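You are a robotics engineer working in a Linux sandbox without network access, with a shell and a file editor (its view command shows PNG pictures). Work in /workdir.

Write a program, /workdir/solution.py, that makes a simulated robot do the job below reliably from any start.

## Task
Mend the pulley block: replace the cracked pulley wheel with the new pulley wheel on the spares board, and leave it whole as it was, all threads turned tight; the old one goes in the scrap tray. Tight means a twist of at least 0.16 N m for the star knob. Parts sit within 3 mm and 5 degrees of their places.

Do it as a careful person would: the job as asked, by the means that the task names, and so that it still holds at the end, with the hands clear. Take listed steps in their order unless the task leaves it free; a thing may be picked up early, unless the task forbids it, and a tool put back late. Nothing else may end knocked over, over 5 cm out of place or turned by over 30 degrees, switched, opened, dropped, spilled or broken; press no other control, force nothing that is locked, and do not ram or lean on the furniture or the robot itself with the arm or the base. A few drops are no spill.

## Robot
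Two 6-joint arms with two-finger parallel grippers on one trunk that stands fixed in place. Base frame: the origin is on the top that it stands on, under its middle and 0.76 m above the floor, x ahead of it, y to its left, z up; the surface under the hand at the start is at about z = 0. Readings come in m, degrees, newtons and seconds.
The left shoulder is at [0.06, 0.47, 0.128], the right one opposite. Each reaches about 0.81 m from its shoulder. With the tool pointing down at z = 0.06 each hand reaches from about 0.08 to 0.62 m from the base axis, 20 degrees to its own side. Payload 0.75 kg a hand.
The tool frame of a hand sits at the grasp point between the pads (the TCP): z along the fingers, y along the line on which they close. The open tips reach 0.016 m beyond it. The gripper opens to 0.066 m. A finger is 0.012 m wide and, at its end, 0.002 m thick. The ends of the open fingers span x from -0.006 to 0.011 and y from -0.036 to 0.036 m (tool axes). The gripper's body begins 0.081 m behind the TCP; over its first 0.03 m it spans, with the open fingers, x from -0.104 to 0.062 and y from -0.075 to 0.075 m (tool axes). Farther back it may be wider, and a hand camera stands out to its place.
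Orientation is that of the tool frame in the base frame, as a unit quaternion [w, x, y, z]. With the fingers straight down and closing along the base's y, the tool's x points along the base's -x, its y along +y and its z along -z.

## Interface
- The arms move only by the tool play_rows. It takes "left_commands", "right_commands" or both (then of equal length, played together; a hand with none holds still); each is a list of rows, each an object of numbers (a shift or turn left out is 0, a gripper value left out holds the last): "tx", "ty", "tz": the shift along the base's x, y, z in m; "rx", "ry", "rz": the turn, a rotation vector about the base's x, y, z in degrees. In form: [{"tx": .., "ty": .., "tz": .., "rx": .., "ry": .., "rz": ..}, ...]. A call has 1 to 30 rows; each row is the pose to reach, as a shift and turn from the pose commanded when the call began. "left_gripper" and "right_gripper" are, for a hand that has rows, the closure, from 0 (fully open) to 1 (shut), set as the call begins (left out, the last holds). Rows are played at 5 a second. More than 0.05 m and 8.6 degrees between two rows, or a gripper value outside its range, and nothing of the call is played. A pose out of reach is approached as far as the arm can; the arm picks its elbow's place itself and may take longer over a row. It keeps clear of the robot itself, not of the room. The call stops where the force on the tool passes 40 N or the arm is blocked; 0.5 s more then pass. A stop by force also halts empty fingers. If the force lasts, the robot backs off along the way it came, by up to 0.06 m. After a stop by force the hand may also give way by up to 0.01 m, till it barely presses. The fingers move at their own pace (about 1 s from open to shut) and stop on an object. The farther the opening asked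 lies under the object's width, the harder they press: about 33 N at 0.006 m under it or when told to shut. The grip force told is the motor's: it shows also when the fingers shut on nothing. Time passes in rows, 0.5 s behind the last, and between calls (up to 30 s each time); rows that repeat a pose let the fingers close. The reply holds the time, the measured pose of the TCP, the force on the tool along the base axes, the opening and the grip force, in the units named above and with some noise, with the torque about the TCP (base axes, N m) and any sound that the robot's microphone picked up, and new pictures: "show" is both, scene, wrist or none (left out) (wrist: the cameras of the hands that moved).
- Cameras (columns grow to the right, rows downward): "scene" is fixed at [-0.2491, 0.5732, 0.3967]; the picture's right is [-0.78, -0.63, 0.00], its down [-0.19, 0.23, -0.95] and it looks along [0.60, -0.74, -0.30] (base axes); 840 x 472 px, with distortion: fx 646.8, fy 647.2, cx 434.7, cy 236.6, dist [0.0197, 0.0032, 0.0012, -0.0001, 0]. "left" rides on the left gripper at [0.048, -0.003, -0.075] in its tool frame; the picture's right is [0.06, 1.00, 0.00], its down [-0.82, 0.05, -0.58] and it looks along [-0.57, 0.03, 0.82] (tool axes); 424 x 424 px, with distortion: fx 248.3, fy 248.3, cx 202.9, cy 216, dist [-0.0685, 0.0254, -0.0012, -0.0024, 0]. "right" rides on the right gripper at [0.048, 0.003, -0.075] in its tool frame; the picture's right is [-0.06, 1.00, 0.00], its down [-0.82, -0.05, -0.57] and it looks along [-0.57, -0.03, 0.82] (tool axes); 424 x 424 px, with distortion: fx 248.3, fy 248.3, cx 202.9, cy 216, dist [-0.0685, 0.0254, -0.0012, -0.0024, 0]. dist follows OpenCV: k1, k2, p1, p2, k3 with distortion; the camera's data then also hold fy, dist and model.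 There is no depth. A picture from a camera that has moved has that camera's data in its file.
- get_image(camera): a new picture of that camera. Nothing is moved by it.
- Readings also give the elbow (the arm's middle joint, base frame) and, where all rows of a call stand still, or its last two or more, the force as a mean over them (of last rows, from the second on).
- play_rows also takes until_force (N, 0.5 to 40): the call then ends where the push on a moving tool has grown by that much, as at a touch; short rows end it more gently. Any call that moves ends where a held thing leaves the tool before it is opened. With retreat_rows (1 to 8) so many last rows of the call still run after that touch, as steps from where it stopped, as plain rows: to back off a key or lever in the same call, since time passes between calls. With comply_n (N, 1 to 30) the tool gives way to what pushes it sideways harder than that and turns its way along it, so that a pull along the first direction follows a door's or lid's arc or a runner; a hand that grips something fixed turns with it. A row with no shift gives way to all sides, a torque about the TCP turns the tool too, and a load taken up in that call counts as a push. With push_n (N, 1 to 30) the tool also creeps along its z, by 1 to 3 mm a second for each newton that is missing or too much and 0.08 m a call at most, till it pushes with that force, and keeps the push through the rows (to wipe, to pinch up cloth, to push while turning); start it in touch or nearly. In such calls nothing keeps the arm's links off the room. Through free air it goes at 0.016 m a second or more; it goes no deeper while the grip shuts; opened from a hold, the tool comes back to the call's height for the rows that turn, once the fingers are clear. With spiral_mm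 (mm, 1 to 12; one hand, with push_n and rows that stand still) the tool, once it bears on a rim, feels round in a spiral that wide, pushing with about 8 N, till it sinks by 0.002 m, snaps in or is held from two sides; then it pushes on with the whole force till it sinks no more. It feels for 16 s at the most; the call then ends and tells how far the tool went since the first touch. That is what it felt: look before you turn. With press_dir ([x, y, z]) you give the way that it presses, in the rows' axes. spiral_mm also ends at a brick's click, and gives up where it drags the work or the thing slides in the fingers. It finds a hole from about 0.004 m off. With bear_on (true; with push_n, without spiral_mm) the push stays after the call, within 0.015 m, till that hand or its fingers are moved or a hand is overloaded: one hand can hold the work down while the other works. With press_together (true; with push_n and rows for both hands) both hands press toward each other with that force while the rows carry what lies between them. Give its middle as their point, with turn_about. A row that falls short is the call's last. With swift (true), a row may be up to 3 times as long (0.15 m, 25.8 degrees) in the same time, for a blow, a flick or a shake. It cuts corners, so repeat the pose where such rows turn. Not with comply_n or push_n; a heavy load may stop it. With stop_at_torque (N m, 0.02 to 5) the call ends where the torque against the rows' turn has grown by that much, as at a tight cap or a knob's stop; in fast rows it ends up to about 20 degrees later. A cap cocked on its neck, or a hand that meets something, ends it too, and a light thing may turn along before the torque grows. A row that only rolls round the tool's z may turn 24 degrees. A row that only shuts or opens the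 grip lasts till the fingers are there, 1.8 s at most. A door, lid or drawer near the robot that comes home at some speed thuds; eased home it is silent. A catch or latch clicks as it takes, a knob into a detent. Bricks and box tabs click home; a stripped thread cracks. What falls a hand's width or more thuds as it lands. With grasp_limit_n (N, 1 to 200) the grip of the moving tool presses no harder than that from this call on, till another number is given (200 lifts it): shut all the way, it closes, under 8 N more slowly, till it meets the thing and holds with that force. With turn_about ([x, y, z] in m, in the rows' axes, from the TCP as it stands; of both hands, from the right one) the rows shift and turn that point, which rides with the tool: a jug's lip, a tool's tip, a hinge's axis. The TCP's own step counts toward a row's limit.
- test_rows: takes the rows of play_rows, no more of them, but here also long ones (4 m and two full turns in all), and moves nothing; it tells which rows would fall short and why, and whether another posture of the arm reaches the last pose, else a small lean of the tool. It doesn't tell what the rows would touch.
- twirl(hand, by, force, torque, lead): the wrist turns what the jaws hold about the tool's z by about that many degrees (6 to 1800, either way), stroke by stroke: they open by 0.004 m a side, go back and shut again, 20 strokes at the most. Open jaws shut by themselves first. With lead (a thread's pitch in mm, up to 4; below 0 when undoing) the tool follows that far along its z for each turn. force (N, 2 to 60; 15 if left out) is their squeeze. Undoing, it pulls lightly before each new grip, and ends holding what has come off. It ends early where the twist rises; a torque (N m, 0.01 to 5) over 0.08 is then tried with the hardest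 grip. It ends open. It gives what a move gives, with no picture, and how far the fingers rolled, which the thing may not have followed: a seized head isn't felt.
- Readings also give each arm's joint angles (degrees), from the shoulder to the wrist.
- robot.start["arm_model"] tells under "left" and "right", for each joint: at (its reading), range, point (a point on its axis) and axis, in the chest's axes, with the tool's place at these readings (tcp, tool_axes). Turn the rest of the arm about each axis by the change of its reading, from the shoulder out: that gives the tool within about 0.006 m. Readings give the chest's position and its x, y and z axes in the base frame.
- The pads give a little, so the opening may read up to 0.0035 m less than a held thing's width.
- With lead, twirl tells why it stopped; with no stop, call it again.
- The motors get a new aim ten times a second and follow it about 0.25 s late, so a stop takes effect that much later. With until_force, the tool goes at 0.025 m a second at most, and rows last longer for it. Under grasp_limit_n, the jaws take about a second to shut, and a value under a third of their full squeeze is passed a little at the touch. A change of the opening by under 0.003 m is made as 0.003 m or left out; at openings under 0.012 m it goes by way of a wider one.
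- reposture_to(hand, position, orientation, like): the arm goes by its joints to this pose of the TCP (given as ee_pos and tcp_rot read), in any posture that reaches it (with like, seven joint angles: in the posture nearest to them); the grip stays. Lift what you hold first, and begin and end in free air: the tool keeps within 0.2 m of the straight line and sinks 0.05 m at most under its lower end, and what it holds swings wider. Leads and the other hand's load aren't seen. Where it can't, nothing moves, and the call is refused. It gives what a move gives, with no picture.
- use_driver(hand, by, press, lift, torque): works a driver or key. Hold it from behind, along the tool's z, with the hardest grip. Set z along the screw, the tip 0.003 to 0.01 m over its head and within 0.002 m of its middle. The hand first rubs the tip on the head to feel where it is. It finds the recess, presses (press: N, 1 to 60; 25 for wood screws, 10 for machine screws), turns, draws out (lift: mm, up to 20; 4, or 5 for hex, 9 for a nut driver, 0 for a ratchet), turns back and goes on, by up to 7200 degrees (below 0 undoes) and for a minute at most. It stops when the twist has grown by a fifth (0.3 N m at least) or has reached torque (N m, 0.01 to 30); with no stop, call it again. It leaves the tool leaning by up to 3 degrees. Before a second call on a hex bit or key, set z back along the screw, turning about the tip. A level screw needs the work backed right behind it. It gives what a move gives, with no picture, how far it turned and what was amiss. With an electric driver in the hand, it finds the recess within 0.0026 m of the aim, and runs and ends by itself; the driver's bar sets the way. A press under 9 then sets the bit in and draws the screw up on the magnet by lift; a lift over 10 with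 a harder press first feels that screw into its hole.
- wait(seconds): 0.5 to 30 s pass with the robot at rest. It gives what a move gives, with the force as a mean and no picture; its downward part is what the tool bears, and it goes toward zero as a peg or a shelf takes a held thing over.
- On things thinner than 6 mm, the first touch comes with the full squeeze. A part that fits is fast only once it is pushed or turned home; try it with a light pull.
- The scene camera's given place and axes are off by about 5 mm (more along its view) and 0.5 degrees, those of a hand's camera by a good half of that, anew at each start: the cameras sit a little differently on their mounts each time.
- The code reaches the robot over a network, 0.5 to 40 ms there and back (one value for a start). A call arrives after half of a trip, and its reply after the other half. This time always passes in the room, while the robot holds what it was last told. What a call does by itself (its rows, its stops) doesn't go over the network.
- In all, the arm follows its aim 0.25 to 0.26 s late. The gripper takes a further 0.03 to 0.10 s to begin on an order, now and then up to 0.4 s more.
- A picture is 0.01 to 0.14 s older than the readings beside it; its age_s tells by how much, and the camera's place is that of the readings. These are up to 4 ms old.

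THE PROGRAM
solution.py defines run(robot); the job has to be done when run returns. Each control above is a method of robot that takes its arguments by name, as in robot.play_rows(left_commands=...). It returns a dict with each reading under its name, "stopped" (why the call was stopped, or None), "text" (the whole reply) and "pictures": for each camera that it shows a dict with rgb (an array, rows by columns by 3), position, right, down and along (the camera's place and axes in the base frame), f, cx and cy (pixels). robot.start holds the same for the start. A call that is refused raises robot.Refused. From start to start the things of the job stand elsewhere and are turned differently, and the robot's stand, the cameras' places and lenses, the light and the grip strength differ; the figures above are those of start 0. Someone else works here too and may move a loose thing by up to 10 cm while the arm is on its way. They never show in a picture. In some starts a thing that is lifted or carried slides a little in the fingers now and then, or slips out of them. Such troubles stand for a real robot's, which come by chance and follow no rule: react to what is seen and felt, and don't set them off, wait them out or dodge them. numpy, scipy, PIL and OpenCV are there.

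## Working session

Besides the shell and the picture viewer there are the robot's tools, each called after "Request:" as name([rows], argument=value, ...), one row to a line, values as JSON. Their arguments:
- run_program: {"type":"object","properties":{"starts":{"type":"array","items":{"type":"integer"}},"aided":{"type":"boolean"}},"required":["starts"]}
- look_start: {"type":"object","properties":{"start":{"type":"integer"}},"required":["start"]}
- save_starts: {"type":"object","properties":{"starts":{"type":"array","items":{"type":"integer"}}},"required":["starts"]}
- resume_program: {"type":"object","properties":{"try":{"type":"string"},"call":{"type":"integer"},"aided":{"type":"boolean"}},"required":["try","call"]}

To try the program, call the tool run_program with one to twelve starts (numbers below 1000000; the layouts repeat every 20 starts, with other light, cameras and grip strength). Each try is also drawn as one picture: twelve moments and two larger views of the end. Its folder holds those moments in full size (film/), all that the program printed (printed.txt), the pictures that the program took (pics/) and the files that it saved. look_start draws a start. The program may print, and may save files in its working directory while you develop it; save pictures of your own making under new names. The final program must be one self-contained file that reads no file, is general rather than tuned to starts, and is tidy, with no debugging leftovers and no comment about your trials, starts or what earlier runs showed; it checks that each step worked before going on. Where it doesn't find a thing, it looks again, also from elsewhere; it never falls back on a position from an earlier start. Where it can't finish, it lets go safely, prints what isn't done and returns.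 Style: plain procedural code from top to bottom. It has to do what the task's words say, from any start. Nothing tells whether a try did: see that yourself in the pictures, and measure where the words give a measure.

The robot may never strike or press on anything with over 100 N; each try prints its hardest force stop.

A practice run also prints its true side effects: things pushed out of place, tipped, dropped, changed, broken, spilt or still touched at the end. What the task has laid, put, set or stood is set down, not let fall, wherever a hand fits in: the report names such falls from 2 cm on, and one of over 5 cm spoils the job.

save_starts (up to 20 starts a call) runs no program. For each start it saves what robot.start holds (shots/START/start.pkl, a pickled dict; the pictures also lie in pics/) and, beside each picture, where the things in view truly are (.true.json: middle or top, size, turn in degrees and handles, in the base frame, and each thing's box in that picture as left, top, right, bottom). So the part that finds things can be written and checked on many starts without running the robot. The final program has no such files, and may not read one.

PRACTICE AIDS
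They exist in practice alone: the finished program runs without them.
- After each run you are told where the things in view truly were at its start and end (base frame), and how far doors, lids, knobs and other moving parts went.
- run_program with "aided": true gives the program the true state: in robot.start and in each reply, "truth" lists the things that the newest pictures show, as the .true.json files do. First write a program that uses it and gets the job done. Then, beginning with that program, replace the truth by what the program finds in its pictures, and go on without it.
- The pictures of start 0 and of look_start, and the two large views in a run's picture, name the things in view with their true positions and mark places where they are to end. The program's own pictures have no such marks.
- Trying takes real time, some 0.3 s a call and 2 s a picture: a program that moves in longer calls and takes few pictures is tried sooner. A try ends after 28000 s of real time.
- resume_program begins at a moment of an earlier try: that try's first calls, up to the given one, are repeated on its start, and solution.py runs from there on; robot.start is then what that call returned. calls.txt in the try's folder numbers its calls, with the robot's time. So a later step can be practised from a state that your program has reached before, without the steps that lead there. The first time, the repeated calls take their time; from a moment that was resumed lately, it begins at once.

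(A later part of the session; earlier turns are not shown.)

```bash
cd /workdir && cat src/a_geom.py src/b_fit.py src/c_move.py
```

```text
import itertools
import types

import cv2
import numpy as np
from scipy.optimize import least_squares
from scipy.spatial.transform import Rotation

MM = 0.001
UP = np.array([0.0, 0.0, 1.0])
JOINTS = [0, 1, 3, 4, 5, 6]

JAW = 0.066  # widest opening of the fingers
TIP = 0.0173  # from the TCP to the fingertips
CARRY = 0.125  # height of the TCP at which a held part clears the block

# The block, in its own frame: x runs through both studs, z up from the bench.
BASE_HALF = (0.115, 0.045)
BASE_TOP = 0.012
STUD_X = 0.05
STUD_SHOULDER = 0.062
STUD_TOP = 0.076
PITCH = 0.00125

S = types.SimpleNamespace()  # what the program knows at the moment


class Trouble(Exception):
    """A step did not work and cannot be repeated."""


class Slipped(Exception):
    """The held part has left the fingers."""


# ---------------------------------------------------------------- geometry

def pose(rot=None, pos=(0, 0, 0)):
    out = np.eye(4)
    if rot is not None:
        out[:3, :3] = rot
    out[:3, 3] = pos
    return out


def turn(vector):
    return cv2.Rodrigues(np.asarray(vector, float))[0]


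def yaw(degrees):
    return turn(UP * np.radians(degrees))


def twist(six):
    return pose(turn(six[3:]), six[:3])


def inv(a):
    return pose(a[:3, :3].T, -a[:3, :3].T @ a[:3, 3])


def apply(a, points):
    return np.asarray(points) @ a[:3, :3].T + a[:3, 3]


def shifted(a, by):
    return pose(a[:3, :3], a[:3, 3] + by)


def at_height(a, z):
    return shifted(a, (z - a[2, 3]) * UP)


def gap(a, b):
    """Shift and turn (base axes) that take pose b to pose a."""
    return np.r_[a[:3, 3] - b[:3, 3], Rotation.from_matrix(a[:3, :3] @ b[:3, :3].T).as_rotvec()]


def norm(v):
    return float(np.linalg.norm(v))


def heading(v):
    return float(np.degrees(np.arctan2(v[1], v[0])))


def wrapped(angle, period=360.0):
    return (angle + period / 2) % period - period / 2


def bearing(a):
    return heading(a[:3, 0])


def upright(position, head):
    return pose(yaw(head), position)


def tilt(a):
    return float(np.degrees(np.arccos(np.clip(a[2, 2], -1, 1))))


def pointing_down(head, lean=0.0):
    """Fingers down, camera facing the given heading; lean swings the fingertips that way."""
    return yaw(head) @ turn([0, -np.radians(lean), 0]) @ np.diag([-1.0, 1.0, -1.0])


def ring(radius, z, x=0.0, y=0.0, count=24):
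    a = np.linspace(0, 2 * np.pi, count, endpoint=False)
    return np.c_[x + radius * np.cos(a), y + radius * np.sin(a), np.full(count, z)]


def cylinder(radius, low, high, x=0.0):
    return np.r_[ring(radius, low, x), ring(radius, high, x)]


def box(half_x, half_y, low, high):
    return np.array([[x, y, z] for x in (-half_x, half_x) for y in (-half_y, half_y) for z in (low, high)])


def from_axis(points, at, half):
    """Level distance of points from a line that runs that far either way along a pose's x."""
    local = apply(inv(upright(at[:3, 3], bearing(at))), points)
    return np.hypot(np.maximum(np.abs(local[..., 0]) - half, 0), local[..., 1])


# ---------------------------------------------------------------- the arm's model

def read_arm_model(start):
    model = start["arm_model"]["right"]
    chest = np.array(start["chest position"])
    axes = np.array(model["axis"])[JOINTS]
    S.axes = axes / np.linalg.norm(axes, axis=1)[:, None]
    S.points = np.array(model["point"])[JOINTS] + chest
    S.at = np.array(model["at"])[JOINTS]
    S.limits = np.array(model["range"])[JOINTS]
    S.tool = pose(Rotation.from_matrix(np.array(model["tool_axes"]).T).as_matrix(), model["tcp"] + chest)


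def chain(q):
    """Tool pose, joint axes and points on them at the joint angles q."""
    total, axes, points = np.eye(4), [], []
    for axis, point, angle in zip(S.axes, S.points, np.radians(q - S.at)):
        axes.append(total[:3, :3] @ axis)
        points.append(apply(total, point))
        rot = turn(axis * angle)
        total = total @ pose(rot, point - rot @ point)
    return total @ S.tool, np.array(axes), np.array(points)


def solve_joints(target, q):
    q = np.array(q, float)
    for _ in range(60):
        tool, axes, points = chain(q)
        jac = np.r_[np.cross(axes, tool[:3, 3] - points).T, axes.T]
        step = np.linalg.solve(jac.T @ jac + 1e-6 * np.eye(6), jac.T @ gap(target, tool))
        size = np.abs(step).max()
        q += np.degrees(step) * min(1.0, 0.3 / (size + 1e-12))
        if size < 1e-6:
            break
    return q


def read_pose(reply):
    w, x, y, z = reply["right_tcp_rot"]
    return pose(Rotation.from_quat([x, y, z, w]).as_matrix(), reply["right_ee_pos"])


def read_joints(reply):
    return solve_joints(read_pose(reply), np.array(reply["right_joint angles"])[JOINTS])


def levers(q):
    """The lever on which the hand's weight bends each joint, in metres."""
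    tool, axes, points = chain(q)
    return np.einsum("ij,ij->i", np.cross(apply(tool, [0.01, 0, -0.12]) - points, -UP), axes)


def joint_errors(lever, cal):
    """True joint angles less the read ones: a zero error and a bend under load."""
    return cal[:6] + cal[6:12] * lever


def true_pose(q):
    return chain(q + joint_errors(levers(q), S.cal))[0]


def joints_for(target, near):
    q = solve_joints(target, near)
    return q - joint_errors(levers(q), S.cal)


def outward(point):
    """Heading from the shoulder to a point."""
    return heading(point[:2] - S.points[0, :2])


def joints_near(target, near):
    """Joint angles for a true pose, with the wrist's roll inside its range."""
    seed = np.array(near, float)
    seed[0] = outward(target[:3, 3])
    seed[5] = wrapped(seed[0] - heading(-target[:3, 0]))
    return joints_for(target, seed)


def reachable(target):
    q = joints_near(target, [0, 20, 100, 0, 60, 0])
    inside = (q > S.limits[:, 0] + 4).all() and (q < S.limits[:, 1] - 4).all() and q[2] > 25
    return inside and norm(gap(target, true_pose(q))) < 0.005


def camera_mount(cal):
    return S.nominal_mount @ twist(np.r_[cal[12:15] * MM, np.radians(cal[15:18])])


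# ---------------------------------------------------------------- pictures

def camera_of(pic):
    return true_pose(pic["q"]) @ camera_mount(S.cal)


def project(pic, points):
    """Pixels of points given in the camera's frame."""
    z = np.maximum(points[..., 2], 1e-3)
    x, y = points[..., 0] / z, points[..., 1] / z
    k1, k2, p1, p2, k3 = pic["dist"]
    r = np.minimum(x * x + y * y, 2.5)
    g = 1 + r * (k1 + r * (k2 + r * k3))
    return np.stack([pic["f"] * (x * g + 2 * p1 * x * y + p2 * (r + 2 * x * x)) + pic["cx"],
                     pic["fy"] * (y * g + p1 * (r + 2 * y * y) + 2 * p2 * x * y) + pic["cy"]], -1)


def rays(pic, pixels):
    matrix = np.array([[pic["f"], 0, pic["cx"]], [0, pic["fy"], pic["cy"]], [0, 0, 1]])
    flat = cv2.undistortPoints(np.asarray(pixels, float).reshape(-1, 1, 2), matrix, np.array(pic["dist"]))
    return np.c_[flat[:, 0], np.ones(len(flat))]


def on_plane(pic, pixels, z):
    camera = camera_of(pic)
    ray = rays(pic, pixels) @ camera[:3, :3].T
    return camera[:3, 3] + ray * ((z - camera[2, 3]) / np.minimum(ray[:, 2], -1e-3))[:, None]


def sample(image, pixels, fill=None):
    maps = np.clip(pixels, -99, 9999).astype(np.float32).reshape(len(pixels), -1, 2)
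    border = cv2.BORDER_REPLICATE if fill is None else cv2.BORDER_CONSTANT
    out = cv2.remap(image, maps, None, cv2.INTER_LINEAR, borderMode=border, borderValue=fill or 0)
    return out.reshape(pixels.shape[:-1] + image.shape[2:])


def paint(mask, pic, points):
    """Marks the outline of a convex body, given by points in the camera's frame."""
    points = points[points[:, 2] > 0.005]
    if len(points) > 2:
        pixels = np.clip(project(pic, points), -3000, 3000)
        cv2.fillConvexPoly(mask, cv2.convexHull(np.round(pixels).astype(np.int32)), 1)


# ---------------------------------------------------------------- outlines

# One finger in the tool's frame, with y counted outward from its pad.
FINGER = np.array([[9, 0, 16], [-1, 0, 16], [9, 2, 16], [-1, 2, 16], [-7, 1, -21], [11.5, 1, -21], [11, 20, -21],
                   [-7, 20, -21], [-13, 2, -70], [13, 2, -70], [13, 50, -35], [13, 40, -70]]) * MM
FINGER_SLIDE = np.array([[x, y, z] for x in (-12, 15) for y in (22, 75) for z in (-36, -60)]) * MM


def hidden(pic, bodies=()):
    """Mask of what the fingers and the given convex bodies (points in the base frame) cover."""
    mask = np.zeros(pic["rgb"].shape[:2], np.uint8)
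    from_tool = inv(camera_mount(S.cal))
    for side in (1, -1):
        for shape in (FINGER, FINGER_SLIDE):
            paint(mask, pic, apply(from_tool, (shape + [0, pic["opening"] / 2, 0]) * [1, side, 1]))
    from_base = inv(camera_of(pic))
    for body in bodies:
        paint(mask, pic, apply(from_base, body))
    mask[[0, -1]] = 1
    mask[:, [0, -1]] = 1
    return cv2.dilate(mask, np.ones((3, 3), np.uint8))


def edges(points, along, outward, foot=None):
    """Rows of an outline: point, direction, outward side, and the height at which the edge shows
    when its wall faces the camera."""
    return np.c_[points, along, outward, points[:, 2] if foot is None else np.full(len(points), foot)]


def edge_line(a, b, count, outward, foot=None):
    a, b = np.array(a, float), np.array(b, float)
    points = a + np.linspace(0, 1, count)[:, None] * (b - a)
    return edges(points, np.tile((b - a) / norm(b - a), (count, 1)), np.tile(outward, (count, 1)), foot)


def edge_ring(radius, z, count, x=0.0, y=0.0, foot=None):
    out = ring(1.0, 0.0, count=count)
    return edges(ring(radius, z, x, y, count), np.cross(UP, out), out, foot)


def edge_box(half_x, half_y, z, step, corner, foot=None):
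    """A rectangle with round corners."""
    x, y = half_x - corner, half_y - corner
    pieces = []
    for s in (1, -1):
        pieces.append(edge_line([-x, s * half_y, z], [x, s * half_y, z], int(2 * x / step), [0, s, 0], foot))
        pieces.append(edge_line([s * half_x, -y, z], [s * half_x, y, z], int(3 * y / step), [s, 0, 0], foot))
        for t in (1, -1):
            arc = edge_ring(corner, z, 4 * int(2 * corner / step + 1), s * x, t * y, foot)
            pieces.append(arc[(s * arc[:, 6] > 0.1) & (t * arc[:, 7] > 0.1)])
    return np.concatenate(pieces)


def facing(outline, eye):
    """The points of an outline as they show from one or many places given in its own frame."""
    toward = ((eye[..., None, :] - outline[:, :3]) * outline[:, 6:9]).sum(-1) > 0
    return outline[:, :3] + (toward * (outline[:, 9] - outline[:, 2]))[..., None] * UP


def measure_edges(view, seen, outline, reach, contrast):
    """Looks across the projected outline for the steepest change of a colour image, or for the
    steepest outward rise of a grey one."""
    pic, image, mask = view
    points = facing(outline, inv(seen)[:3, 3])
    pixels = project(pic, apply(seen, points))
    along = project(pic, apply(seen, points + 1e-4 * outline[:, 3:6])) - pixels
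    across = project(pic, apply(seen, points + 1e-4 * outline[:, 6:9])) - pixels
    normal = np.c_[along[:, 1], -along[:, 0]] / (np.linalg.norm(along, axis=1)[:, None] + 1e-12)
    normal *= np.where((normal * across).sum(1) < 0, -1, 1)[:, None]
    steps = np.arange(-reach - 1, reach + 1.01, 0.25)
    lines = pixels[:, None] + steps[None, :, None] * normal[:, None]
    profile = sample(image, lines)
    rise = profile[:, 6:] - profile[:, :-6]
    if rise.ndim == 3:
        rise = np.linalg.norm(rise, axis=2)
    rise[sample(mask, lines[:, 3:-3], fill=1) > 0] = 0
    steps, rows = steps[3:-3], np.arange(len(outline))
    best = np.clip((rise * (1 - 0.5 * (steps / (reach + 1)) ** 2)).argmax(1), 1, len(steps) - 2)
    before, peak, after = rise[rows, best - 1], rise[rows, best], rise[rows, best + 1]
    offset = steps[best] + 0.125 * np.clip((before - after) / np.minimum(before - 2 * peak + after, -1e-6), -4, 4)
    visible = sample(mask, pixels, fill=1) == 0
    found = visible & (peak > contrast) & (np.minimum(before, after) > 0) & (np.abs(offset) < reach)
    return points[found], (pixels + offset[:, None] * normal)[found], normal[found], int(visible.sum())


def fit_outline(view, outline, guess, spread, reaches, contrast=5):
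    """Fits a thing's pose to the edges in a view: a picture, the image to search and a mask.

    spread says how far (mm and degrees, in the thing's axes) the pose may be off the guess.
    """
    spread = np.r_[np.array(spread[:3]) * MM, np.radians(spread[3:])]
    seen, six = inv(camera_of(view[0])) @ guess, np.zeros(6)
    for reach in reaches:
        points, goal, normal, visible = measure_edges(view, seen @ twist(six), outline, reach, contrast)

        def misfit(x):
            return ((project(view[0], apply(seen @ twist(x), points)) - goal) * normal).sum(1)

        for _ in range(4):
            miss = misfit(six)
            jac = np.stack([(misfit(six + 1e-6 * e) - miss) / 1e-6 for e in np.eye(6)], 1)
            scale = max(0.4, reach / 4)
            weight = 1 / (1 + (miss / scale) ** 2) / (2 * scale) ** 2
            info = (jac * weight[:, None]).T @ jac
            six -= np.linalg.solve(info + np.diag(spread ** -2), jac.T @ (weight * miss) + six / spread ** 2)
    good = int((np.abs(misfit(six)) < 0.8).sum())
    return types.SimpleNamespace(at=guess @ twist(six), info=info, good=good, share=good / max(1, visible))


def smooth(pic):
    return cv2.GaussianBlur(pic["rgb"].astype(np.float32), (0, 0), 0.9)


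def colours(pic):
    """The picture, with its dark tones lifted."""
    return cv2.GaussianBlur(np.sqrt(pic["rgb"].astype(np.float32) * 255), (0, 0), 0.6)


def brightness(pic):
    return cv2.GaussianBlur(pic["rgb"][..., 0].astype(np.float32), (0, 0), 0.6)


# ---------------------------------------------------------------- moving

PRELOAD = np.array([0.5, 0.5, 0.8, 0.7, 0.8, 0.7])  # run-up of each joint before a fine stop, degrees


def note(reply):
    S.reply = reply
    S.q = read_joints(reply)
    if reply.get("stopped"):
        restart_aim()
    if S.held and opening() < S.held.kind.width - 0.008:
        raise Slipped


def hand():
    return true_pose(S.q)


def opening():
    return S.reply["right_finger_gap"]


def row_of(six):
    return dict(zip(("tx", "ty", "tz", "rx", "ry", "rz"), map(float, np.r_[six[:3], np.degrees(six[3:])])))


def lag_terms(q, sides):
    """How far the aim must lead the joints is these terms times S.lag: each joint's sag, its friction
    on the side that it came from, and the offset (mm, degrees) of the robot's aim from ours."""
    tool, axes, points = chain(q)
    back = np.linalg.pinv(np.r_[np.cross(axes, tool[:3, 3] - points).T, axes.T], 1e-3)
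    return np.c_[np.eye(6), np.diag(sides), np.degrees(back[:, :3]) * MM, back[:, 3:] @ tool[:3, :3]]


def learn_lag():
    """One step of a Kalman filter, after the arm has come to rest in free air."""
    terms = lag_terms(S.q, S.sides)
    gain = S.lag_cover @ terms.T @ np.linalg.inv(terms @ S.lag_cover @ terms.T + np.eye(6) * 0.13 ** 2)
    S.lag = S.lag + gain @ np.clip(S.aim - S.q - terms @ S.lag, -1.5, 1.5)
    S.lag_cover = S.lag_cover - gain @ terms @ S.lag_cover


def doubt_lag(sag):
    S.lag_cover = S.lag_cover + np.diag(np.r_[sag * np.array([0.4, 1, 1, 0.4, 0.6, 0.4]), [sag / 8] * 6, [0] * 6] ** 2)


def restart_aim():
    """After a stop the robot aims at where the hand stands."""
    S.goal, S.aim, S.sides = S.q.copy(), S.q.copy(), np.zeros(6)
    S.lag[12:] = 0
    S.lag_cover[12:], S.lag_cover[:, 12:] = 0, 0
    S.lag_cover[12:, 12:] = np.diag([3, 3, 4, 0.7, 0.7, 0.5]) ** 2
    doubt_lag(0.3)


def play(path, free=True, **options):
    """Plays a path of joint angles. Returns False if the robot stopped it."""
    doubt_lag(0.08 + 0.01 * min(15, np.abs(path[-1] - S.goal)[1:5].max()))
    aims = [S.aim]
    for q in path:
        S.sides = np.clip(S.sides + (q - S.goal) / 0.08, -1, 1)
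        S.goal = q
        last, aim = aims[-1], q + lag_terms(q, S.sides) @ S.lag
        step = gap(chain(aim)[0], chain(last)[0])
        rolls_only = np.abs(aim - last)[:5].max() < 0.6
        count = int(max(norm(step[:3]) / 0.045, np.degrees(norm(step[3:])) / (23.5 if rolls_only else 8))) + 1
        aims += [last + (aim - last) * (k + 1) / count for k in range(count)]
    aims = aims[1:]
    while aims:
        batch, aims = aims[:30], aims[30:]
        first = chain(S.aim)[0]
        S.aim = batch[-1]
        note(S.robot.play_rows(right_commands=[row_of(gap(chain(a)[0], first)) for a in batch], **options))
        if S.reply["stopped"]:
            return False
    if free:
        learn_lag()
    return True


def line(start, target, step=0.025, ease=True):
    """Joint angles along a straight way from the joint angles start to a true pose."""
    first = true_pose(start)
    way = gap(target, first)
    roll = joints_near(target, start)[5] - start[5]
    swing = np.radians(wrapped(heading(-target[:3, 0]) - heading(-first[:3, 0])))
    needed = np.radians(outward(target[:3, 3]) - outward(first[:3, 3]) - roll)
    swing += 2 * np.pi * np.round((needed - swing) / (2 * np.pi))
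    rest = Rotation.from_matrix(turn(-swing * UP) @ target[:3, :3] @ first[:3, :3].T).as_rotvec()
    count = int(np.ceil(max(norm(way[:3]) / step, np.degrees(np.hypot(swing, norm(rest))) / 5.5, 1)))
    shares = list(np.arange(1, count + 1) / count)
    if ease and norm(way[:3]) / count > 0.004:
        shares = [0.4 / count] + shares[:-1] + [1 - 0.4 / count, 1 - 0.1 / count, 1]
    path, q = [], start
    for share in shares:
        q = joints_for(pose(turn(share * swing * UP) @ turn(share * rest) @ first[:3, :3],
                            first[:3, 3] + share * way[:3]), q)
        path.append(q)
    return path


def move(*targets, step=0.025, free=True, **options):
    path = [S.goal]
    for target in targets:
        path += line(path[-1], target, step)
    return play(path[1:] + [path[-1]], free, **options)


def aimed():
    return true_pose(S.goal)


def travel(target, over=CARRY):
    """Goes to a pose through free air: up, across and down."""
    for attempt in range(3):
        here = aimed()
        stops = [target]
        if norm(gap(target, here)[:2]) > 0.012 or norm(gap(target, here)[3:]) > 0.3:
            height = over + 0.03 * attempt
            stops = [at_height(p, height) for p in (here, target) if p[2, 3] < height - 0.004] + stops
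        if move(*stops):
            return
    raise Trouble("the arm is blocked")


def creep(z, step=0.0015):
    """Moves straight up or down where the hand may meet something; returns how far it stays short."""
    start = aimed()
    move(at_height(start, z), step=step, free=False)
    return (z - hand()[2, 3]) * np.sign(z - start[2, 3])


def settle(target, within=0.5 * MM, tries=5):
    """Stops at a pose as closely as the joints allow, with each joint ready to go on downward."""
    if norm(gap(target, aimed())[:3]) > 0.005 or norm(gap(target, aimed())[3:]) > 0.1:
        move(shifted(target, 0.003 * UP))
    for attempt in range(tries):
        q = joints_near(target, S.goal)
        lower = joints_for(shifted(target, -0.01 * UP), q) - q
        run_up = PRELOAD * np.array([1, np.sign(lower[1]), np.sign(lower[2]), -1, np.sign(lower[4]), 1])
        play([q - run_up * k for k in (1, 1, 0.7, 0.45, 0.25, 0.1, 0, 0)])
        miss = gap(target, hand())
        if max(norm(miss[:2]), abs(miss[2]) / 2) < within * (1 + 0.2 * attempt) and norm(miss[3:]) < 0.012:
            return


def grip(width):
    """Sets the opening; 0 shuts the fingers."""
    note(S.robot.play_rows(right_commands=[{}] * 3, right_gripper=float(np.clip(1 - width / JAW, 0, 1))))


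def spin(degrees, rise=0.0, rate=20, **options):
    """Rolls the wrist alone, anticlockwise from above, while the hand rises that far."""
    count = int(np.ceil(abs(degrees) / rate))
    start = S.goal.copy()
    end = joints_for(shifted(true_pose(start), rise * UP), start) if rise else start.copy()
    end[5] = start[5] - degrees
    return play([start + (end - start) * min(1, (k + 1) / count) for k in range(count + 1)], **options)


def measure_friction():
    """Rocks all joints to and fro, so that the filter learns how far each trails its aim."""
    middle, swing = S.goal.copy(), np.array([2.0, 2.5, -2.5, -2.0, 2.5, 2.0])
    for side in (1, -1, 1, -1):
        play([middle + swing * side * k for k in (-0.3, 0.3, 0.7, 0.9, 1, 1)])


def clear_left_arm():
    """The left arm is not needed: it goes to its own side."""
    way = np.array([0.3, 0.42, 0.28]) - S.reply["left_ee_pos"]
    if way[1] > 0:
        count = int(norm(way) / 0.03) + 2
        note(S.robot.play_rows(left_commands=[row_of(np.r_[way * (k + 1) / count, 0, 0, 0]) for k in range(count)]))


def look():
    """A picture from the hand, with the joint angles and the opening that go with it."""
    note(S.robot.play_rows(right_commands=[{}], show="wrist"))
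    return dict(S.reply["pictures"]["right"], q=S.q.copy(), opening=opening())


def start_up(robot):
    S.robot, S.held = robot, None
    read_arm_model(robot.start)
    note(robot.start)
    pic = robot.start["pictures"]["right"]
    axes = Rotation.from_matrix(np.c_[pic["right"], pic["down"], pic["along"]]).as_matrix()
    S.nominal_mount = inv(read_pose(robot.start)) @ pose(axes, pic["position"])
    S.cal = np.zeros(18)
    S.lag = np.r_[np.zeros(6), 0.14, 1.0, 0.45, 0.1, 0.25, 0.22, np.zeros(6)]
    S.lag_cover = np.diag(np.r_[0.2, 1, 1, 0.2, 1, 0.2, 0.06, 0.3, 0.2, 0.06, 0.12, 0.12, np.zeros(6)]) ** 2
    S.views, S.finger_view, S.block = [], None, None
    S.things, S.pics, S.taken = [], [], []
    restart_aim()
    learn_lag()
```

```bash
cd /workdir && cat src/d_block.py src/e_parts.py
```

```text
# ---------------------------------------------------------------- the block and the calibration

# How far the arm's zeros, its bends and the camera's mount may be off.
CAL_SPREAD = np.array([1.5, 1, 1, 3, 3, 3, 0.01, 1.5, 1.5, 5, 5, 0.01, 3, 3, 3, 0.35, 0.35, 0.35])
BASE_OUTLINE = np.concatenate([edge_box(*BASE_HALF, BASE_TOP, 0.005, 0.0124, foot=0)] + [
    edge_ring(0.0049, BASE_TOP + 0.0006, 12, x, y) for x in (0.101, -0.101) for y in (0.028, -0.028)])
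STACK = [box(0.082, 0.019, 0.05, 0.058)] + [
    cylinder(radius, low, high, x) for x in (STUD_X, -STUD_X) for radius, low, high in ((0.03, 0.02, 0.042),
                                                                                         (0.021, 0.06, 0.093))]


def held_body(pic):
    return [apply(true_pose(pic["q"]) @ S.held.hold, S.held.kind.body)] if S.held else []


def fit_block(pic, guess, spread, reaches):
    """Fits the dark base against the brighter bench."""
    view = pic, brightness(pic), hidden(pic, [apply(guess, body) for body in STACK] + held_body(pic))
    return fit_outline(view, BASE_OUTLINE, guess, spread, reaches, 4)


def fit_block_freely(pic, guess):
    for reaches in ((14, 10, 6, 4), (4, 2.5, 2)):
        fit = fit_block(pic, guess, [20, 20, 8, 4, 4, 6], reaches)
        guess = fit.at
    return fit if fit.share > 0.62 and fit.good > 50 else None


def set_block(at):
    S.block = upright(apply(at, [0, 0, 0.05]) * [1, 1, 0], bearing(at))


def add_view(pic, fit):
    """Keeps a sighting of the block for the calibration."""
    cover = np.linalg.inv(fit.info + np.diag([1e2] * 3 + [1.0] * 3)) + np.diag([0.2 * MM] * 3 + [0.001] * 3) ** 2
    weight = np.linalg.cholesky(np.linalg.inv(cover)).T
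    S.views.append((pic["q"], levers(pic["q"]), inv(camera_of(pic)) @ fit.at, weight))


def calibrate():
    """Fits the arm's errors, the camera's mount and the block's place to all sightings."""
    def unpack(x):
        return x[:18] * CAL_SPREAD, upright([x[18] / 100, x[19] / 100, 0], x[20])

    def misfit(x):
        cal, block = unpack(x)
        mount, out = camera_mount(cal), [x[:18]]
        for q, lever, seen, weight in S.views:
            camera = chain(q + joint_errors(lever, cal))[0] @ mount
            miss = weight @ gap(inv(camera @ seen) @ block, np.eye(4))
            out.append(miss / (1 + miss @ miss / 25) ** 0.25)
        if S.finger_view is not None:
            out.append(inv(mount @ S.finger_view)[:3, 3] / (0.3 * MM))
        return np.concatenate(out)

    start = np.r_[S.cal / CAL_SPREAD, S.block[:2, 3] * 100, bearing(S.block)]
    S.cal, S.block = unpack(least_squares(misfit, start, method="lm", max_nfev=200, ftol=1e-4).x)


def fit_fingers(pics):
    """Where the open fingers stand in the camera's view tells how the camera sits on the hand."""
    pad = [0, np.mean([pic["opening"] for pic in pics]) / 2, 0]
    lines = [([7.5, 0, 16], [0.5, 0, 16], 8, [0, 0, 1]), ([-1.4, 0, 11.8], [-8.7, 0, -32], 16, [-1, 0, 0]),
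             ([10, 3.4, 11.8], [10, 25, -5.5], 16, [0, 0.6, 0.8])]
    outline = np.concatenate([edge_line(np.array(a) * MM + pad, np.array(b) * MM + pad, count, side)
                              for a, b, count, side in lines])
    outline = np.r_[outline, outline * [1, -1, 1, 1, -1, 1, 1, -1, 1, 1]]
    image = np.percentile([brightness(pic) for pic in pics], 80, axis=0).astype(np.float32)
    view = pics[0], image, np.zeros(image.shape, np.uint8)
    fit = fit_outline(view, outline, true_pose(pics[0]["q"]), [8, 8, 8, 0.05, 0.05, 0.05], (24, 12, 6, 3, 2), 8)
    if fit.share > 0.6:
        S.finger_view = inv(camera_of(pics[0])) @ fit.at


def spot_block(pic):
    """Two red knobs a stud's distance apart, with the base's outline under them."""
    rgb = smooth(pic)
    red = (rgb[..., 0] - rgb[..., 1:].max(2)) / (rgb[..., 0] + 25) > 0.36
    knobs, fits = [], []
    for contour in cv2.findContours(red.astype(np.uint8), cv2.RETR_EXTERNAL, cv2.CHAIN_APPROX_NONE)[0]:
        middle, sides, _ = cv2.minAreaRect(on_plane(pic, contour[:, 0], 0.085)[:, :2].astype(np.float32))
        if 0.024 < min(sides) and max(sides) < 0.07:
            knobs.append(np.r_[middle, 0])
    for a, b in itertools.combinations(knobs, 2):
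        if abs(norm(a - b) - 2 * STUD_X) < 0.022:
            away = outward((a + b) / 2)
            fits.append(fit_block_freely(pic, upright((a + b) / 2, away + wrapped(heading(a - b) - away, 180))))
    return max((fit for fit in fits if fit and tilt(fit.at) < 14), key=lambda fit: fit.good, default=None)


def look_at(point, head, height, lean=0.0):
    """A picture from that height over the bench, with the point clear above the fingers in it."""
    for head, lean in [(head, lean)] + [(outward(point), more) for more in (0, 10, 20, 30, 40)]:
        back = (height + 0.075 - point[2]) * np.tan(np.radians(12 + lean)) - 0.048 + 0.075 * np.sin(np.radians(lean))
        target = pose(pointing_down(head, lean), np.r_[point[:2] - back * yaw(head)[:2, 0], height])
        if reachable(target):
            travel(target)
            break
    return look()


def find_block():
    for x, y, head in ((0.26, -0.16, 90), (0.26, -0.28, 90), (0.28, -0.04, 80), (0.3, -0.2, 20), (0.22, -0.36, 60)):
        pic = look_at(np.array([x, y, 0]), head, 0.27)
        fit = spot_block(pic)
        if fit:
            set_block(fit.at)
            add_view(pic, fit)
            calibrate()
            return
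    raise Trouble("the pulley block was not found")


def survey_block():
    """Looks at the block from many sides, and so learns where the hand truly is."""
    pics = []
    axis, away = bearing(S.block), outward(S.block[:3, 3])
    views = [(axis, 0, 0.2, 0), (axis, -0.03, 0.15, 14), (away + 65, 0, 0.17, 0), (away + 120, 0, 0.16, -10),
             (away + 30, 0, 0.16, -12), (away - 40, 0, 0.18, 12), (away - 90, 0, 0.15, 0), (away - 140, 0, 0.17, 0),
             (away - 70, 0, 0.23, -8), (axis, 0.06, 0.135, 0), (axis, -0.05, 0.135, 0)]
    for head, along, height, lean in views:
        pic = look_at(apply(S.block, [along, 0, 0.03]), head, height, lean)
        pics.append(pic)
        fit = fit_block_freely(pic, S.block) or spot_block(pic)
        if fit:
            add_view(pic, fit)
            calibrate()
    if len(S.views) < 7:
        raise Trouble("the pulley block could not be measured")
    fit_fingers(pics)
    calibrate()
    return pics


# ---------------------------------------------------------------- the parts and how they are found

def knob_outline():
    out = ring(1.0, 0.0, count=60)
    angle = 6 * np.arctan2(out[:, 1], out[:, 0])[:, None]
    radius = 0.0182 - 0.00173 * np.cos(angle)
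    along = np.cross(UP, out) * radius + out * 0.0104 * np.sin(angle)
    along /= np.linalg.norm(along, axis=1)[:, None]
    return np.r_[edges(out * radius + 0.0235 * UP, along, np.cross(along, UP), 0.0135), edge_ring(0.00405, 0.0255, 16)]


def kind_of(name, outline, face, tint, width, height, half=0.0, period=0, pad=0.003, step=0.0015):
    """face: points on the top. tint: their least and most green and blue to red, with the bench's as 1.
    half: how much farther it reaches along x than across. period: the turn after which it looks the same
    (0 if round). pad: where it lies along the tool's x when held. step: the grid on which it is sought."""
    body = box(half + width / 2, width / 2, 0, height) if half else cylinder(width / 2 + MM, 0, height)
    return types.SimpleNamespace(name=name, outline=outline, face=face, tint=np.array(tint), width=width,
                                 height=height, half=half, period=period, pad=pad, step=step, body=body)


GREY, GOLD, RED, TAN = (0.9, 1.7, 1.18, 2.8), (0.6, 1.15, 0, 0.66), (0, 0.62, 0, 1), (0.8, 1.25, 0.5, 1.2)
WHEEL_OUTLINE = np.r_[edge_ring(0.029, 0.0198, 36, foot=0.001), edge_ring(0.029, 0.0198, 20),
                      edge_ring(0.011, 0.0208, 24), edge_ring(0.0083, 0.0208, 20)]
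KNOB = kind_of("star knob", knob_outline(), ring(0.011, 0.025, count=8), RED, 0.0392, 0.0255, period=60, pad=0)
WASHER = kind_of("washer", np.r_[edge_ring(0.0118, 0.008, 28, foot=0), edge_ring(0.0118, 0.008, 16),
                                 edge_ring(0.0054, 0.008, 16)], ring(0.0087, 0.008, count=8), GREY, 0.0238, 0.008)
SPACER = kind_of("spacer", np.r_[edge_ring(0.0099, 0.0086, 36, foot=0.0004), edge_ring(0.0056, 0.009, 16)],
                 ring(0.0078, 0.009, count=8), GOLD, 0.0199, 0.009)
PLATE = kind_of("cover plate", np.r_[edge_box(0.0803, 0.0172, 0.008, 0.005, 0.002), edge_ring(0.0057, 0.008, 16, STUD_X),
                                     edge_ring(0.0057, 0.008, 16, -STUD_X)],
                ring(1.0, 1.0, count=8) * [0.04, 0.011, 0.008], GREY, 0.0348, 0.008, 0.063, 180, step=0.002)
OLD_WHEEL = kind_of("cracked wheel", WHEEL_OUTLINE, ring(0.024, 0.02, count=8), TAN, 0.0572, 0.02)
NEW_WHEEL = kind_of("new wheel", WHEEL_OUTLINE, ring(0.024, 0.02, count=8), GREY, 0.0572, 0.02)
TRAY = kind_of("scrap tray", edge_box(0.065, 0.065, 0.032, 0.007, 0.01, foot=0), ring(0.035, 0.004, count=8), GOLD,
               0.13, 0.032, period=90, step=0.004)
BASE = kind_of("pulley block", BASE_OUTLINE, box(0.093, 0.015, BASE_TOP, BASE_TOP), GREY, 0.09, BASE_TOP, 0.07, 180,
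               step=0.003)
TRAY_FLOOR = 0.004


def new_thing(kind, seat=None, at=None):
    """seat: its place on the block. at: where it was last seen off the block."""
    thing = types.SimpleNamespace(kind=kind, seat=seat, at=at, fitted=at is None, hold=None)
    S.things.append(thing)
    return thing


def place_of(thing):
    return S.block @ thing.seat if thing.fitted else thing.at


def tint_of(rgb):
    return (rgb[..., 1:] + 3) / (rgb[..., :1] + 3)


def has_tint(kind, rgb):
    tint = tint_of(rgb) / tint_of(S.bench)
    return ((tint >= kind.tint[::2]) & (tint <= kind.tint[1::2])).all(-1)


def view_for(thing, pic, at):
    """The picture prepared for a search, with the fingers, what they hold and a stud through the thing masked."""
    top = at[2, 3] + thing.kind.height
    bodies = [] if thing is S.held else held_body(pic)
    if BASE_TOP < at[2, 3] and top < STUD_TOP:
        bodies += [apply(S.block, cylinder(0.0052, top, STUD_TOP, x)) for x in (STUD_X, -STUD_X)]
    return pic, colours(pic), hidden(pic, bodies)


def scan(kind, view, around, reach, turns, step):
    """The poses on a level grid round a given one where the picture looks most like the kind."""
    pic, image, mask = view
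    rgb = smooth(pic)
    camera = camera_of(pic)
    line = np.arange(-int(reach / step), int(reach / step) + 1) * step
    grid = around[:3, 3] + np.stack(np.meshgrid(line, line, [0]), -1).reshape(-1, 3)
    outline = kind.outline[::1 + len(kind.outline) // 70]
    found = []
    for rot in turns:
        pixels = project(pic, apply(inv(camera), grid[:, None] + kind.face @ rot.T))
        clear = sample(mask, pixels, fill=1) == 0
        places = grid[(has_tint(kind, sample(rgb, pixels)) & clear).sum(1) >= np.maximum(2, 0.6 * clear.sum(1))]
        if len(places):
            points = facing(outline, (camera[:3, 3] - places) @ rot)
            inner, outer = [project(pic, apply(inv(camera), places[:, None] + (points + side * outline[:, 6:9]) @ rot.T))
                            for side in (-0.6 * step, 0.6 * step)]
            clear = (sample(mask, inner, fill=1) == 0) & (sample(mask, outer, fill=1) == 0)
            change = np.linalg.norm(sample(image, outer) - sample(image, inner), axis=-1)
            score = (change / (change + 25) * clear).sum(1) / np.maximum(clear.sum(1), 0.6 * len(outline))
            found += [(score[i], pose(rot, places[i])) for i in np.argsort(-score)[:60]]
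    peaks = []
    for _, at in sorted(found, key=lambda item: -item[0]):
        if len(peaks) < 4 and all(norm(at[:3, 3] - other[:3, 3]) > 2.5 * step for other in peaks):
            peaks.append(at)
    return peaks


def turns_of(kind, around, swing, tilts=(0,)):
    """The orientations in which to try a kind: turned either way by up to swing, and tilted."""
    stride = np.degrees(1.6 * kind.step / (kind.half + kind.width / 2))
    count = int(np.ceil(min(swing, kind.period / 2) / stride))
    leans = [np.radians(angle) * axis for angle in tilts for axis in ring(1.0, 0.0, count=8 if angle else 1)]
    return [around[:3, :3] @ turn(lean) @ yaw(k * stride) for lean in leans for k in range(-count, count + 1)]


def refine(kind, view, guess):
    """Fits a kind as lying at the guess's height and tilt, unless it fits clearly better otherwise."""
    spin_spread = 6 if kind.period else 0.01
    fit = fit_outline(view, kind.outline, guess, [2, 2, 0.4, 0.3, 0.3, spin_spread], (4, 3, 2, 2))
    if fit.share < 0.9:
        loose = fit_outline(view, kind.outline, guess, [4, 4, 6, 10, 10, spin_spread], (6, 5, 4, 3, 2, 2))
        if loose.good > 1.15 * fit.good + 2:
            return loose
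    return fit


def is_another(thing, at):
    """Whether a place is known to be that of some other part."""
    others = [other for other in S.things if other not in (thing, S.held) and other.kind is not TRAY]
    return any(norm(place_of(other)[:3, 3] - at[:3, 3]) < 0.007 for other in others)


def find(thing, pic, around, reach, swing=12, step=None, least=0.66):
    """The pose of a thing within reach of a given one, or None if the picture doesn't show it."""
    kind = thing.kind
    view = view_for(thing, pic, around)
    best = None
    for tilts in ((0,), (8, 16)):
        turns = turns_of(kind, around, min(swing, 4) if tilts[0] else swing, tilts)
        for guess in scan(kind, view, around, reach, turns, step or kind.step):
            fit = refine(kind, view, guess)
            if fit.share > least and fit.good > 0.3 * len(kind.outline) and not is_another(thing, fit.at):
                best = fit if best is None or fit.good > 1.05 * best.good else best
        if reach > 0.05 or (best and best.share > 0.8):
            break
    return best.at if best else None


def look_closely(thing, around):
    head = bearing(around) if thing.kind is PLATE else bearing(S.block)
    head = bearing(S.block) + wrapped(head - bearing(S.block), 180)
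    pic = look_at(around[:3, 3], head, 0.2 if thing.kind.half or thing.kind is TRAY else CARRY + 0.01)
    return find(thing, pic, around, 0.02, 30 if thing.kind is KNOB else 12)


def search(thing, near):
    """Seeks a thing from high up, first round a given point and then all over the bench."""
    spots = [np.array([x, y, 0]) for x in (0.14, 0.3) for y in (-0.6, -0.45, -0.3, -0.15, 0, 0.12) if x > 0.2 or -0.4 < y < -0.1]
    first = np.r_[min(near[0], 0.33), near[1], 0]
    views = [(first, 90), (first, 30)] + [(spot, 90) for spot in sorted(spots, key=lambda p: norm(p - first))]
    for point, head in views:
        pic = look_at(point, head, 0.25)
        S.pics.append(pic)
        for z in (0.0, 0.01):
            rough = find(thing, pic, pose(None, point + z * UP), 0.2, 180, 1.6 * thing.kind.step, 0.5)
            at = None if rough is None else look_closely(thing, rough)
            if at is not None:
                return at
    raise Trouble("the %s was not found" % thing.kind.name)


def locate(thing):
    """Finds a loose thing where it was last seen, or wherever it has got to."""
    at = look_closely(thing, thing.at)
    thing.at = search(thing, thing.at[:3, 3]) if at is None else at


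def track_block(pic, spread):
    """Follows small moves of the block, which stands loose on the bench."""
    reaches = (10, 7, 5, 3, 2) if spread > 2 else (4, 3, 2)
    fit = fit_block(pic, S.block, [spread, spread, 0.5, 0.2, 0.2, spread / 2], reaches)
    if fit.share > 0.75 and fit.good > (60 if spread > 2 else 20):
        set_block(fit.at)
        return True
    return False


def sight_block():
    """Measures the block's place anew, and seeks it if it has been moved."""
    for x, y, head, height in ((-0.05, 0, 0, 0.16), (-0.04, 0.07, 0, 0.2), (-0.04, -0.04, 30, 0.24), (0, 0.1, -40, 0.22)):
        travel(S.block @ pose(pointing_down(head), [x, y, height]))
        pic = look()
        if track_block(pic, 8):
            return pic
        view = pic, colours(pic), hidden(pic, held_body(pic))
        for guess in scan(BASE, view, S.block, 0.12, turns_of(BASE, S.block, 30), BASE.step):
            fit = fit_block_freely(pic, guess)
            if fit and fit.share > 0.75:
                set_block(fit.at)
                break
    raise Trouble("the pulley block was lost from sight")


def cracked_side(pics):
    """The stud whose wheel is the pale, worn one: its rim shows on both sides of the cover plate."""
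    shades = []
    for x in (-STUD_X, STUD_X):
        rim = apply(S.block, [[x + a, y, 0.041] for a in (-0.008, 0, 0.008) for y in (-0.024, 0.024)])
        seen = []
        for pic in pics:
            pixels = project(pic, apply(inv(camera_of(pic)), rim[:, None]))
            seen += list(has_tint(OLD_WHEEL, sample(smooth(pic), pixels))[sample(hidden(pic), pixels, fill=1) == 0])
        shades.append(np.mean(seen))
    if abs(shades[0] - shades[1]) < 0.15:
        raise Trouble("the cracked wheel could not be told from the sound one")
    return -STUD_X if shades[0] > shades[1] else STUD_X
```

```bash
cd /workdir && cat src/f_bench.py src/g_handle.py
```

```text
# ---------------------------------------------------------------- room on the bench

CELL = 0.005
CELLS = np.stack(np.meshgrid(np.arange(-0.1, 0.6, CELL), np.arange(-0.7, 0.2, CELL), [0], indexing="ij"), -1)[:, :, 0]


def bench_seen(pic):
    """The colour of each cell of the bench in a picture, and which cells it shows."""
    points = apply(inv(camera_of(pic)), CELLS)
    pixels = project(pic, points)
    shown = (sample(hidden(pic), pixels, fill=1) == 0) & (points[..., 2] > 0.6 * np.linalg.norm(points, axis=-1))
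    return sample(smooth(pic), pixels), shown


def learn_bench_colour(pics):
    band = np.abs(from_axis(CELLS, S.block, BASE.half) - 0.09) < 0.02
    S.bench = np.median(np.concatenate([rgb[shown & band] for rgb, shown in map(bench_seen, pics)]), axis=0)


def map_bench(pics, wheel):
    """How far each cell lies from anything that is not bare bench, the block aside."""
    bare = np.zeros(CELLS.shape[:2], int)
    for rgb, shown in map(bench_seen, pics):
        alike = (np.abs(np.log(tint_of(rgb) / tint_of(S.bench))) < [0.09, 0.22]).all(-1)
        bare += shown & alike & (rgb[..., 0] > 0.35 * S.bench[0])
    bare = (bare > 0) | (from_axis(CELLS, S.block, BASE.half) < 0.085)
    bare = cv2.medianBlur(bare.astype(np.uint8), 5)
    bare[from_axis(CELLS, wheel.at, 0) < 0.1] = 0  # the spares board is as wooden as the bench
    bare[[0, -1]] = 0
    bare[:, [0, -1]] = 0
    S.room = cv2.distanceTransform(bare, cv2.DIST_L2, 5) * CELL


def clearance(points, but):
    """Level distance of points from the block's base and from all loose things but one."""
    rest = [thing for thing in S.things if thing is not but and not thing.fitted]
    gaps = [from_axis(points, thing.at, thing.kind.half) - thing.kind.width * (0.7 if thing.kind is TRAY else 0.5)
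            for thing in rest]
    gaps += [from_axis(points, at, 0) - 0.03 for at in S.taken]
    return np.min(gaps + [from_axis(points, S.block, BASE.half + 0.015) - BASE_HALF[1]], axis=0)


def free_spot(part):
    """A place near the block where a part can lie and be taken again, well away from other things."""
    kind, axis = part.kind, S.block[:3, 0]
    reach = np.linalg.norm(CELLS[..., :2] - S.points[0, :2], axis=-1)
    apart, room = np.inf, np.inf
    for along in np.linspace(-kind.half, kind.half, 5 if kind.half else 1):
        apart = np.minimum(apart, clearance(CELLS + along * axis, part))
        room = np.minimum(room, sample(S.room, (CELLS + along * axis - CELLS[0, 0])[..., 1::-1] / CELL, fill=0))
    from_studs = from_axis(CELLS, S.block, 0.08)
    allowed = (apart > kind.width / 2 + 0.026) & (room > kind.width / 2 + 0.015) & (from_studs > 0.1)
    allowed &= (reach > 0.2) & (reach < 0.52) & (np.linalg.norm(CELLS, axis=-1) > 0.16)
    cost = from_axis(CELLS, S.block, 0.03) + 3 * np.maximum(0.09 - room, 0) + np.maximum(CELLS[..., 0] - 0.28, 0)
    if not allowed.any():
        raise Trouble("there is no room on the bench for the %s" % kind.name)
    return upright(CELLS[allowed][cost[allowed].argmin()], bearing(S.block))


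# ---------------------------------------------------------------- taking and putting

def grasp_pose(part, at, head, lean=0.0):
    """The hand's pose with the part between the pads and the fingertips just over what it lies on."""
    rot = pointing_down(head, lean)
    middle = apply(at, part.kind.height / 2 * UP)
    tips = max(at[2, 3], 0) + 0.002 + 0.005 * abs(rot[2, 0])
    depth = (middle[2] - tips) / -rot[2, 2]
    return pose(rot, middle - rot @ [part.kind.pad, 0, TIP - depth])


def grasp_heading(part, wanted):
    """The heading nearest to the wanted one at which the part can be gripped with room for the fingers."""
    at, period = place_of(part), part.kind.period
    nearest = wanted + wrapped(bearing(at) - wanted, period) if period else wanted
    if part.fitted:
        return nearest
    heads = [nearest + k * (period or 30) for k in (0, 1, -1, 2, -2, 3) if abs(k * (period or 30)) <= 90]
    fingers = np.array([[0, side * (part.kind.width / 2 + 0.01), 0] for side in (1, -1)])
    return max(heads, key=lambda head: min(0.012, clearance(apply(upright(at[:3, 3], head), fingers), part).min()))


def grips(part):
    return -0.0055 < opening() - part.kind.width < 0.003


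def hold(part, at):
    """Notes that the part, which was at that pose, is now in the hand."""
    facing_hand = heading(-hand()[:3, 0]) - bearing(at)
    at = at @ pose(yaw(facing_hand - (wrapped(facing_hand, part.kind.period) if part.kind.period else 0)))
    part.hold = inv(hand()) @ at
    part.hold[1, 3] = -(part.hold[:3, :3] @ (part.kind.height / 2 * UP))[1]
    S.held, part.fitted, part.at = part, False, at


def check_hold(part):
    """Measures how the part sits in the fingers. Returns the picture."""
    pic = look()
    at = find(part, pic, hand() @ part.hold, 0.008, 6, least=0.6)
    if at is not None:
        part.hold = inv(hand()) @ at
    return pic


def wiggle_to(z):
    """Presses or pulls toward a height, circling a little wherever the part catches on the stud."""
    down = z < hand()[2, 3]
    for radius in (0, 0.001, 0.002):
        middle = at_height(aimed(), z)
        if radius:
            move(*[shifted(middle, offset) for offset in ring(radius, 0, count=6)], middle, free=False)
        else:
            creep(z)
        if (hand()[2, 3] - z) * (1 if down else -1) < 0.003:
            return True
    return False


def try_to_take(part, head, lean):
    kind = part.kind
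    at = place_of(part)
    target = grasp_pose(part, at, head, lean)
    over = shifted(target, (kind.height + 0.003) * UP)
    grip(kind.width + (0.007 if part.fitted and kind is WASHER else 0.016))
    travel(at_height(over, max(over[2, 3] + 0.012, STUD_TOP + TIP + 0.004 if part.fitted else 0)))
    pic = look()
    if part.fitted:
        if not track_block(pic, 1):
            return False
        at = place_of(part)
    else:
        at = find(part, pic, at, 0.01)
        if at is None:
            return False
        part.at = at
    if kind.period:
        head += wrapped(bearing(at) - head, kind.period)
    target = grasp_pose(part, at, head, lean)
    settle(shifted(target, (kind.height + 0.003) * UP))
    if creep(target[2, 3], 0.002) < kind.height / 2:
        grip(0)
        if grips(part):
            clear = STUD_TOP + 0.008 - at[2, 3] if part.fitted else 0.012
            hold(part, at)
            if wiggle_to(hand()[2, 3] + clear):
                return True
            raise Trouble("the %s is stuck" % kind.name)
        grip(kind.width + 0.014)
    creep(over[2, 3], 0.004)
    return False


def take(part, head=None, lean=0.0):
    """Takes a part off its stud or from where it lies."""
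    for attempt in range(6):
        if part.fitted:
            sight_block()
        else:
            locate(part)
        wanted = (bearing(S.block) if head is None else head) + (0, 0, 35, -35, 70, -70)[attempt]
        if try_to_take(part, grasp_heading(part, wanted), lean):
            doubt_lag(0.3)
            check_hold(part)
            return
    raise Trouble("the %s could not be gripped" % part.kind.name)


def let_go(part):
    part.at, S.held = hand() @ part.hold, None
    grip(opening() + 0.009)
    creep(hand()[2, 3] + part.kind.height + 0.004, 0.004)
    doubt_lag(0.3)


def lower(part, target, floor):
    """Lowers a held part onto a surface at that height and lets go, unless it meets something higher."""
    lowest = min(apply(target @ part.hold, part.kind.body)[:, 2].min(), apply(target, [0, 0, TIP])[2])
    z = target[2, 3] + floor - lowest
    travel(at_height(target, z + 0.014))
    if creep(z - 0.0015, 0.002) > 0.007:
        creep(z + 0.03, 0.004)
        return False
    let_go(part)
    return True


def park(part):
    """Sets the held part down on the bench."""
    for _ in range(3):
        spot = free_spot(part)
        travel(at_height(spot @ inv(part.hold), 0.07))
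        check_hold(part)
        if lower(part, spot @ inv(part.hold), 0):
            part.at = upright(part.at[:3, 3] * [1, 1, 0], bearing(part.at))
            return locate(part)
        S.taken.append(spot)
    raise Trouble("the %s could not be set down" % part.kind.name)


def held_squarely(part):
    x, _, z = part.hold[:3, 3]
    off_pad = abs(x - part.kind.pad) > (0.0012 if part.kind is KNOB else 0.004)
    return tilt(part.hold) > 180 - (3 if part.kind is KNOB else 7) and not off_pad and abs(z - TIP) < 0.007


def take_squarely(part, head=None, lean=0.0):
    """Takes a part, and takes it anew from the flat bench if it sits askew in the fingers."""
    take(part, head, lean)
    for _ in range(3):
        if not held_squarely(part):
            park(part)
            take(part)


def line_up(part, head, miss):
    """Brings the held part over its stud, as the pictures show both."""
    def over_stud(height):
        return upright(apply(S.block, np.r_[part.seat[:2, 3] + miss, STUD_TOP + height]), bearing(S.block) + head) @ inv(part.hold)

    travel(over_stud(0.012))
    if not track_block(check_hold(part), 1):
        sight_block()
        travel(over_stud(0.012))
        check_hold(part)
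    return over_stud(0.004)


def fit_on(part):
    """Slides the held part down its stud, or the plate down both, and lets go of it on its seat."""
    for miss in ([0, 0], [0, 0], [0.0015, 0], [-0.0015, 0], [0, 0.0015], [0, -0.0015]):
        target = line_up(part, 0, np.array(miss))
        settle(target)
        lead = target[2, 3] - STUD_TOP - 0.004
        seat = part.seat[2, 3]
        stages = [foot for foot in (STUD_TOP - 0.006, STUD_SHOULDER - 0.006) if foot > seat] + [seat - 0.0012]
        if all(wiggle_to(foot + lead) for foot in stages):
            let_go(part)
            part.fitted = True
            return
        wiggle_to(target[2, 3] + 0.004)
        sight_block()
    raise Trouble("the %s did not go onto its stud" % part.kind.name)


def over_tray(tray, height, lean):
    """The hand's pose over the tray's nearer half."""
    head = outward(tray.at[:3, 3])
    return pose(pointing_down(head, lean), tray.at[:3, 3] * [1, 1, 0] - 0.015 * yaw(head)[:, 0] + height * UP)


def lean_for(tray):
    return next((lean for lean in range(0, 45, 5) if reachable(over_tray(tray, CARRY, lean))), 45)


def scrap(part, tray):
    """Lays the held wheel in the tray."""
    for _ in range(4):
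        travel(over_tray(tray, CARRY, lean_for(tray)))
        at = find(tray, check_hold(part), tray.at, 0.02, least=0.55)
        if at is None:
            locate(tray)
            continue
        tray.at = at
        target = over_tray(tray, 0.03, lean_for(tray))
        target = shifted(target, (target[:3, 3] - (target @ part.hold)[:3, 3]) * [1, 1, 0])
        if lower(part, target, TRAY_FLOOR):
            part.at = pose(None, part.at[:3, 3] * [1, 1, 0] + TRAY_FLOOR * UP)
            locate(part)
            if np.abs(apply(inv(tray.at), part.at[:3, 3])[:2]).max() < 0.04:
                return
            take(part)
    raise Trouble("the cracked wheel did not get into the tray")
```

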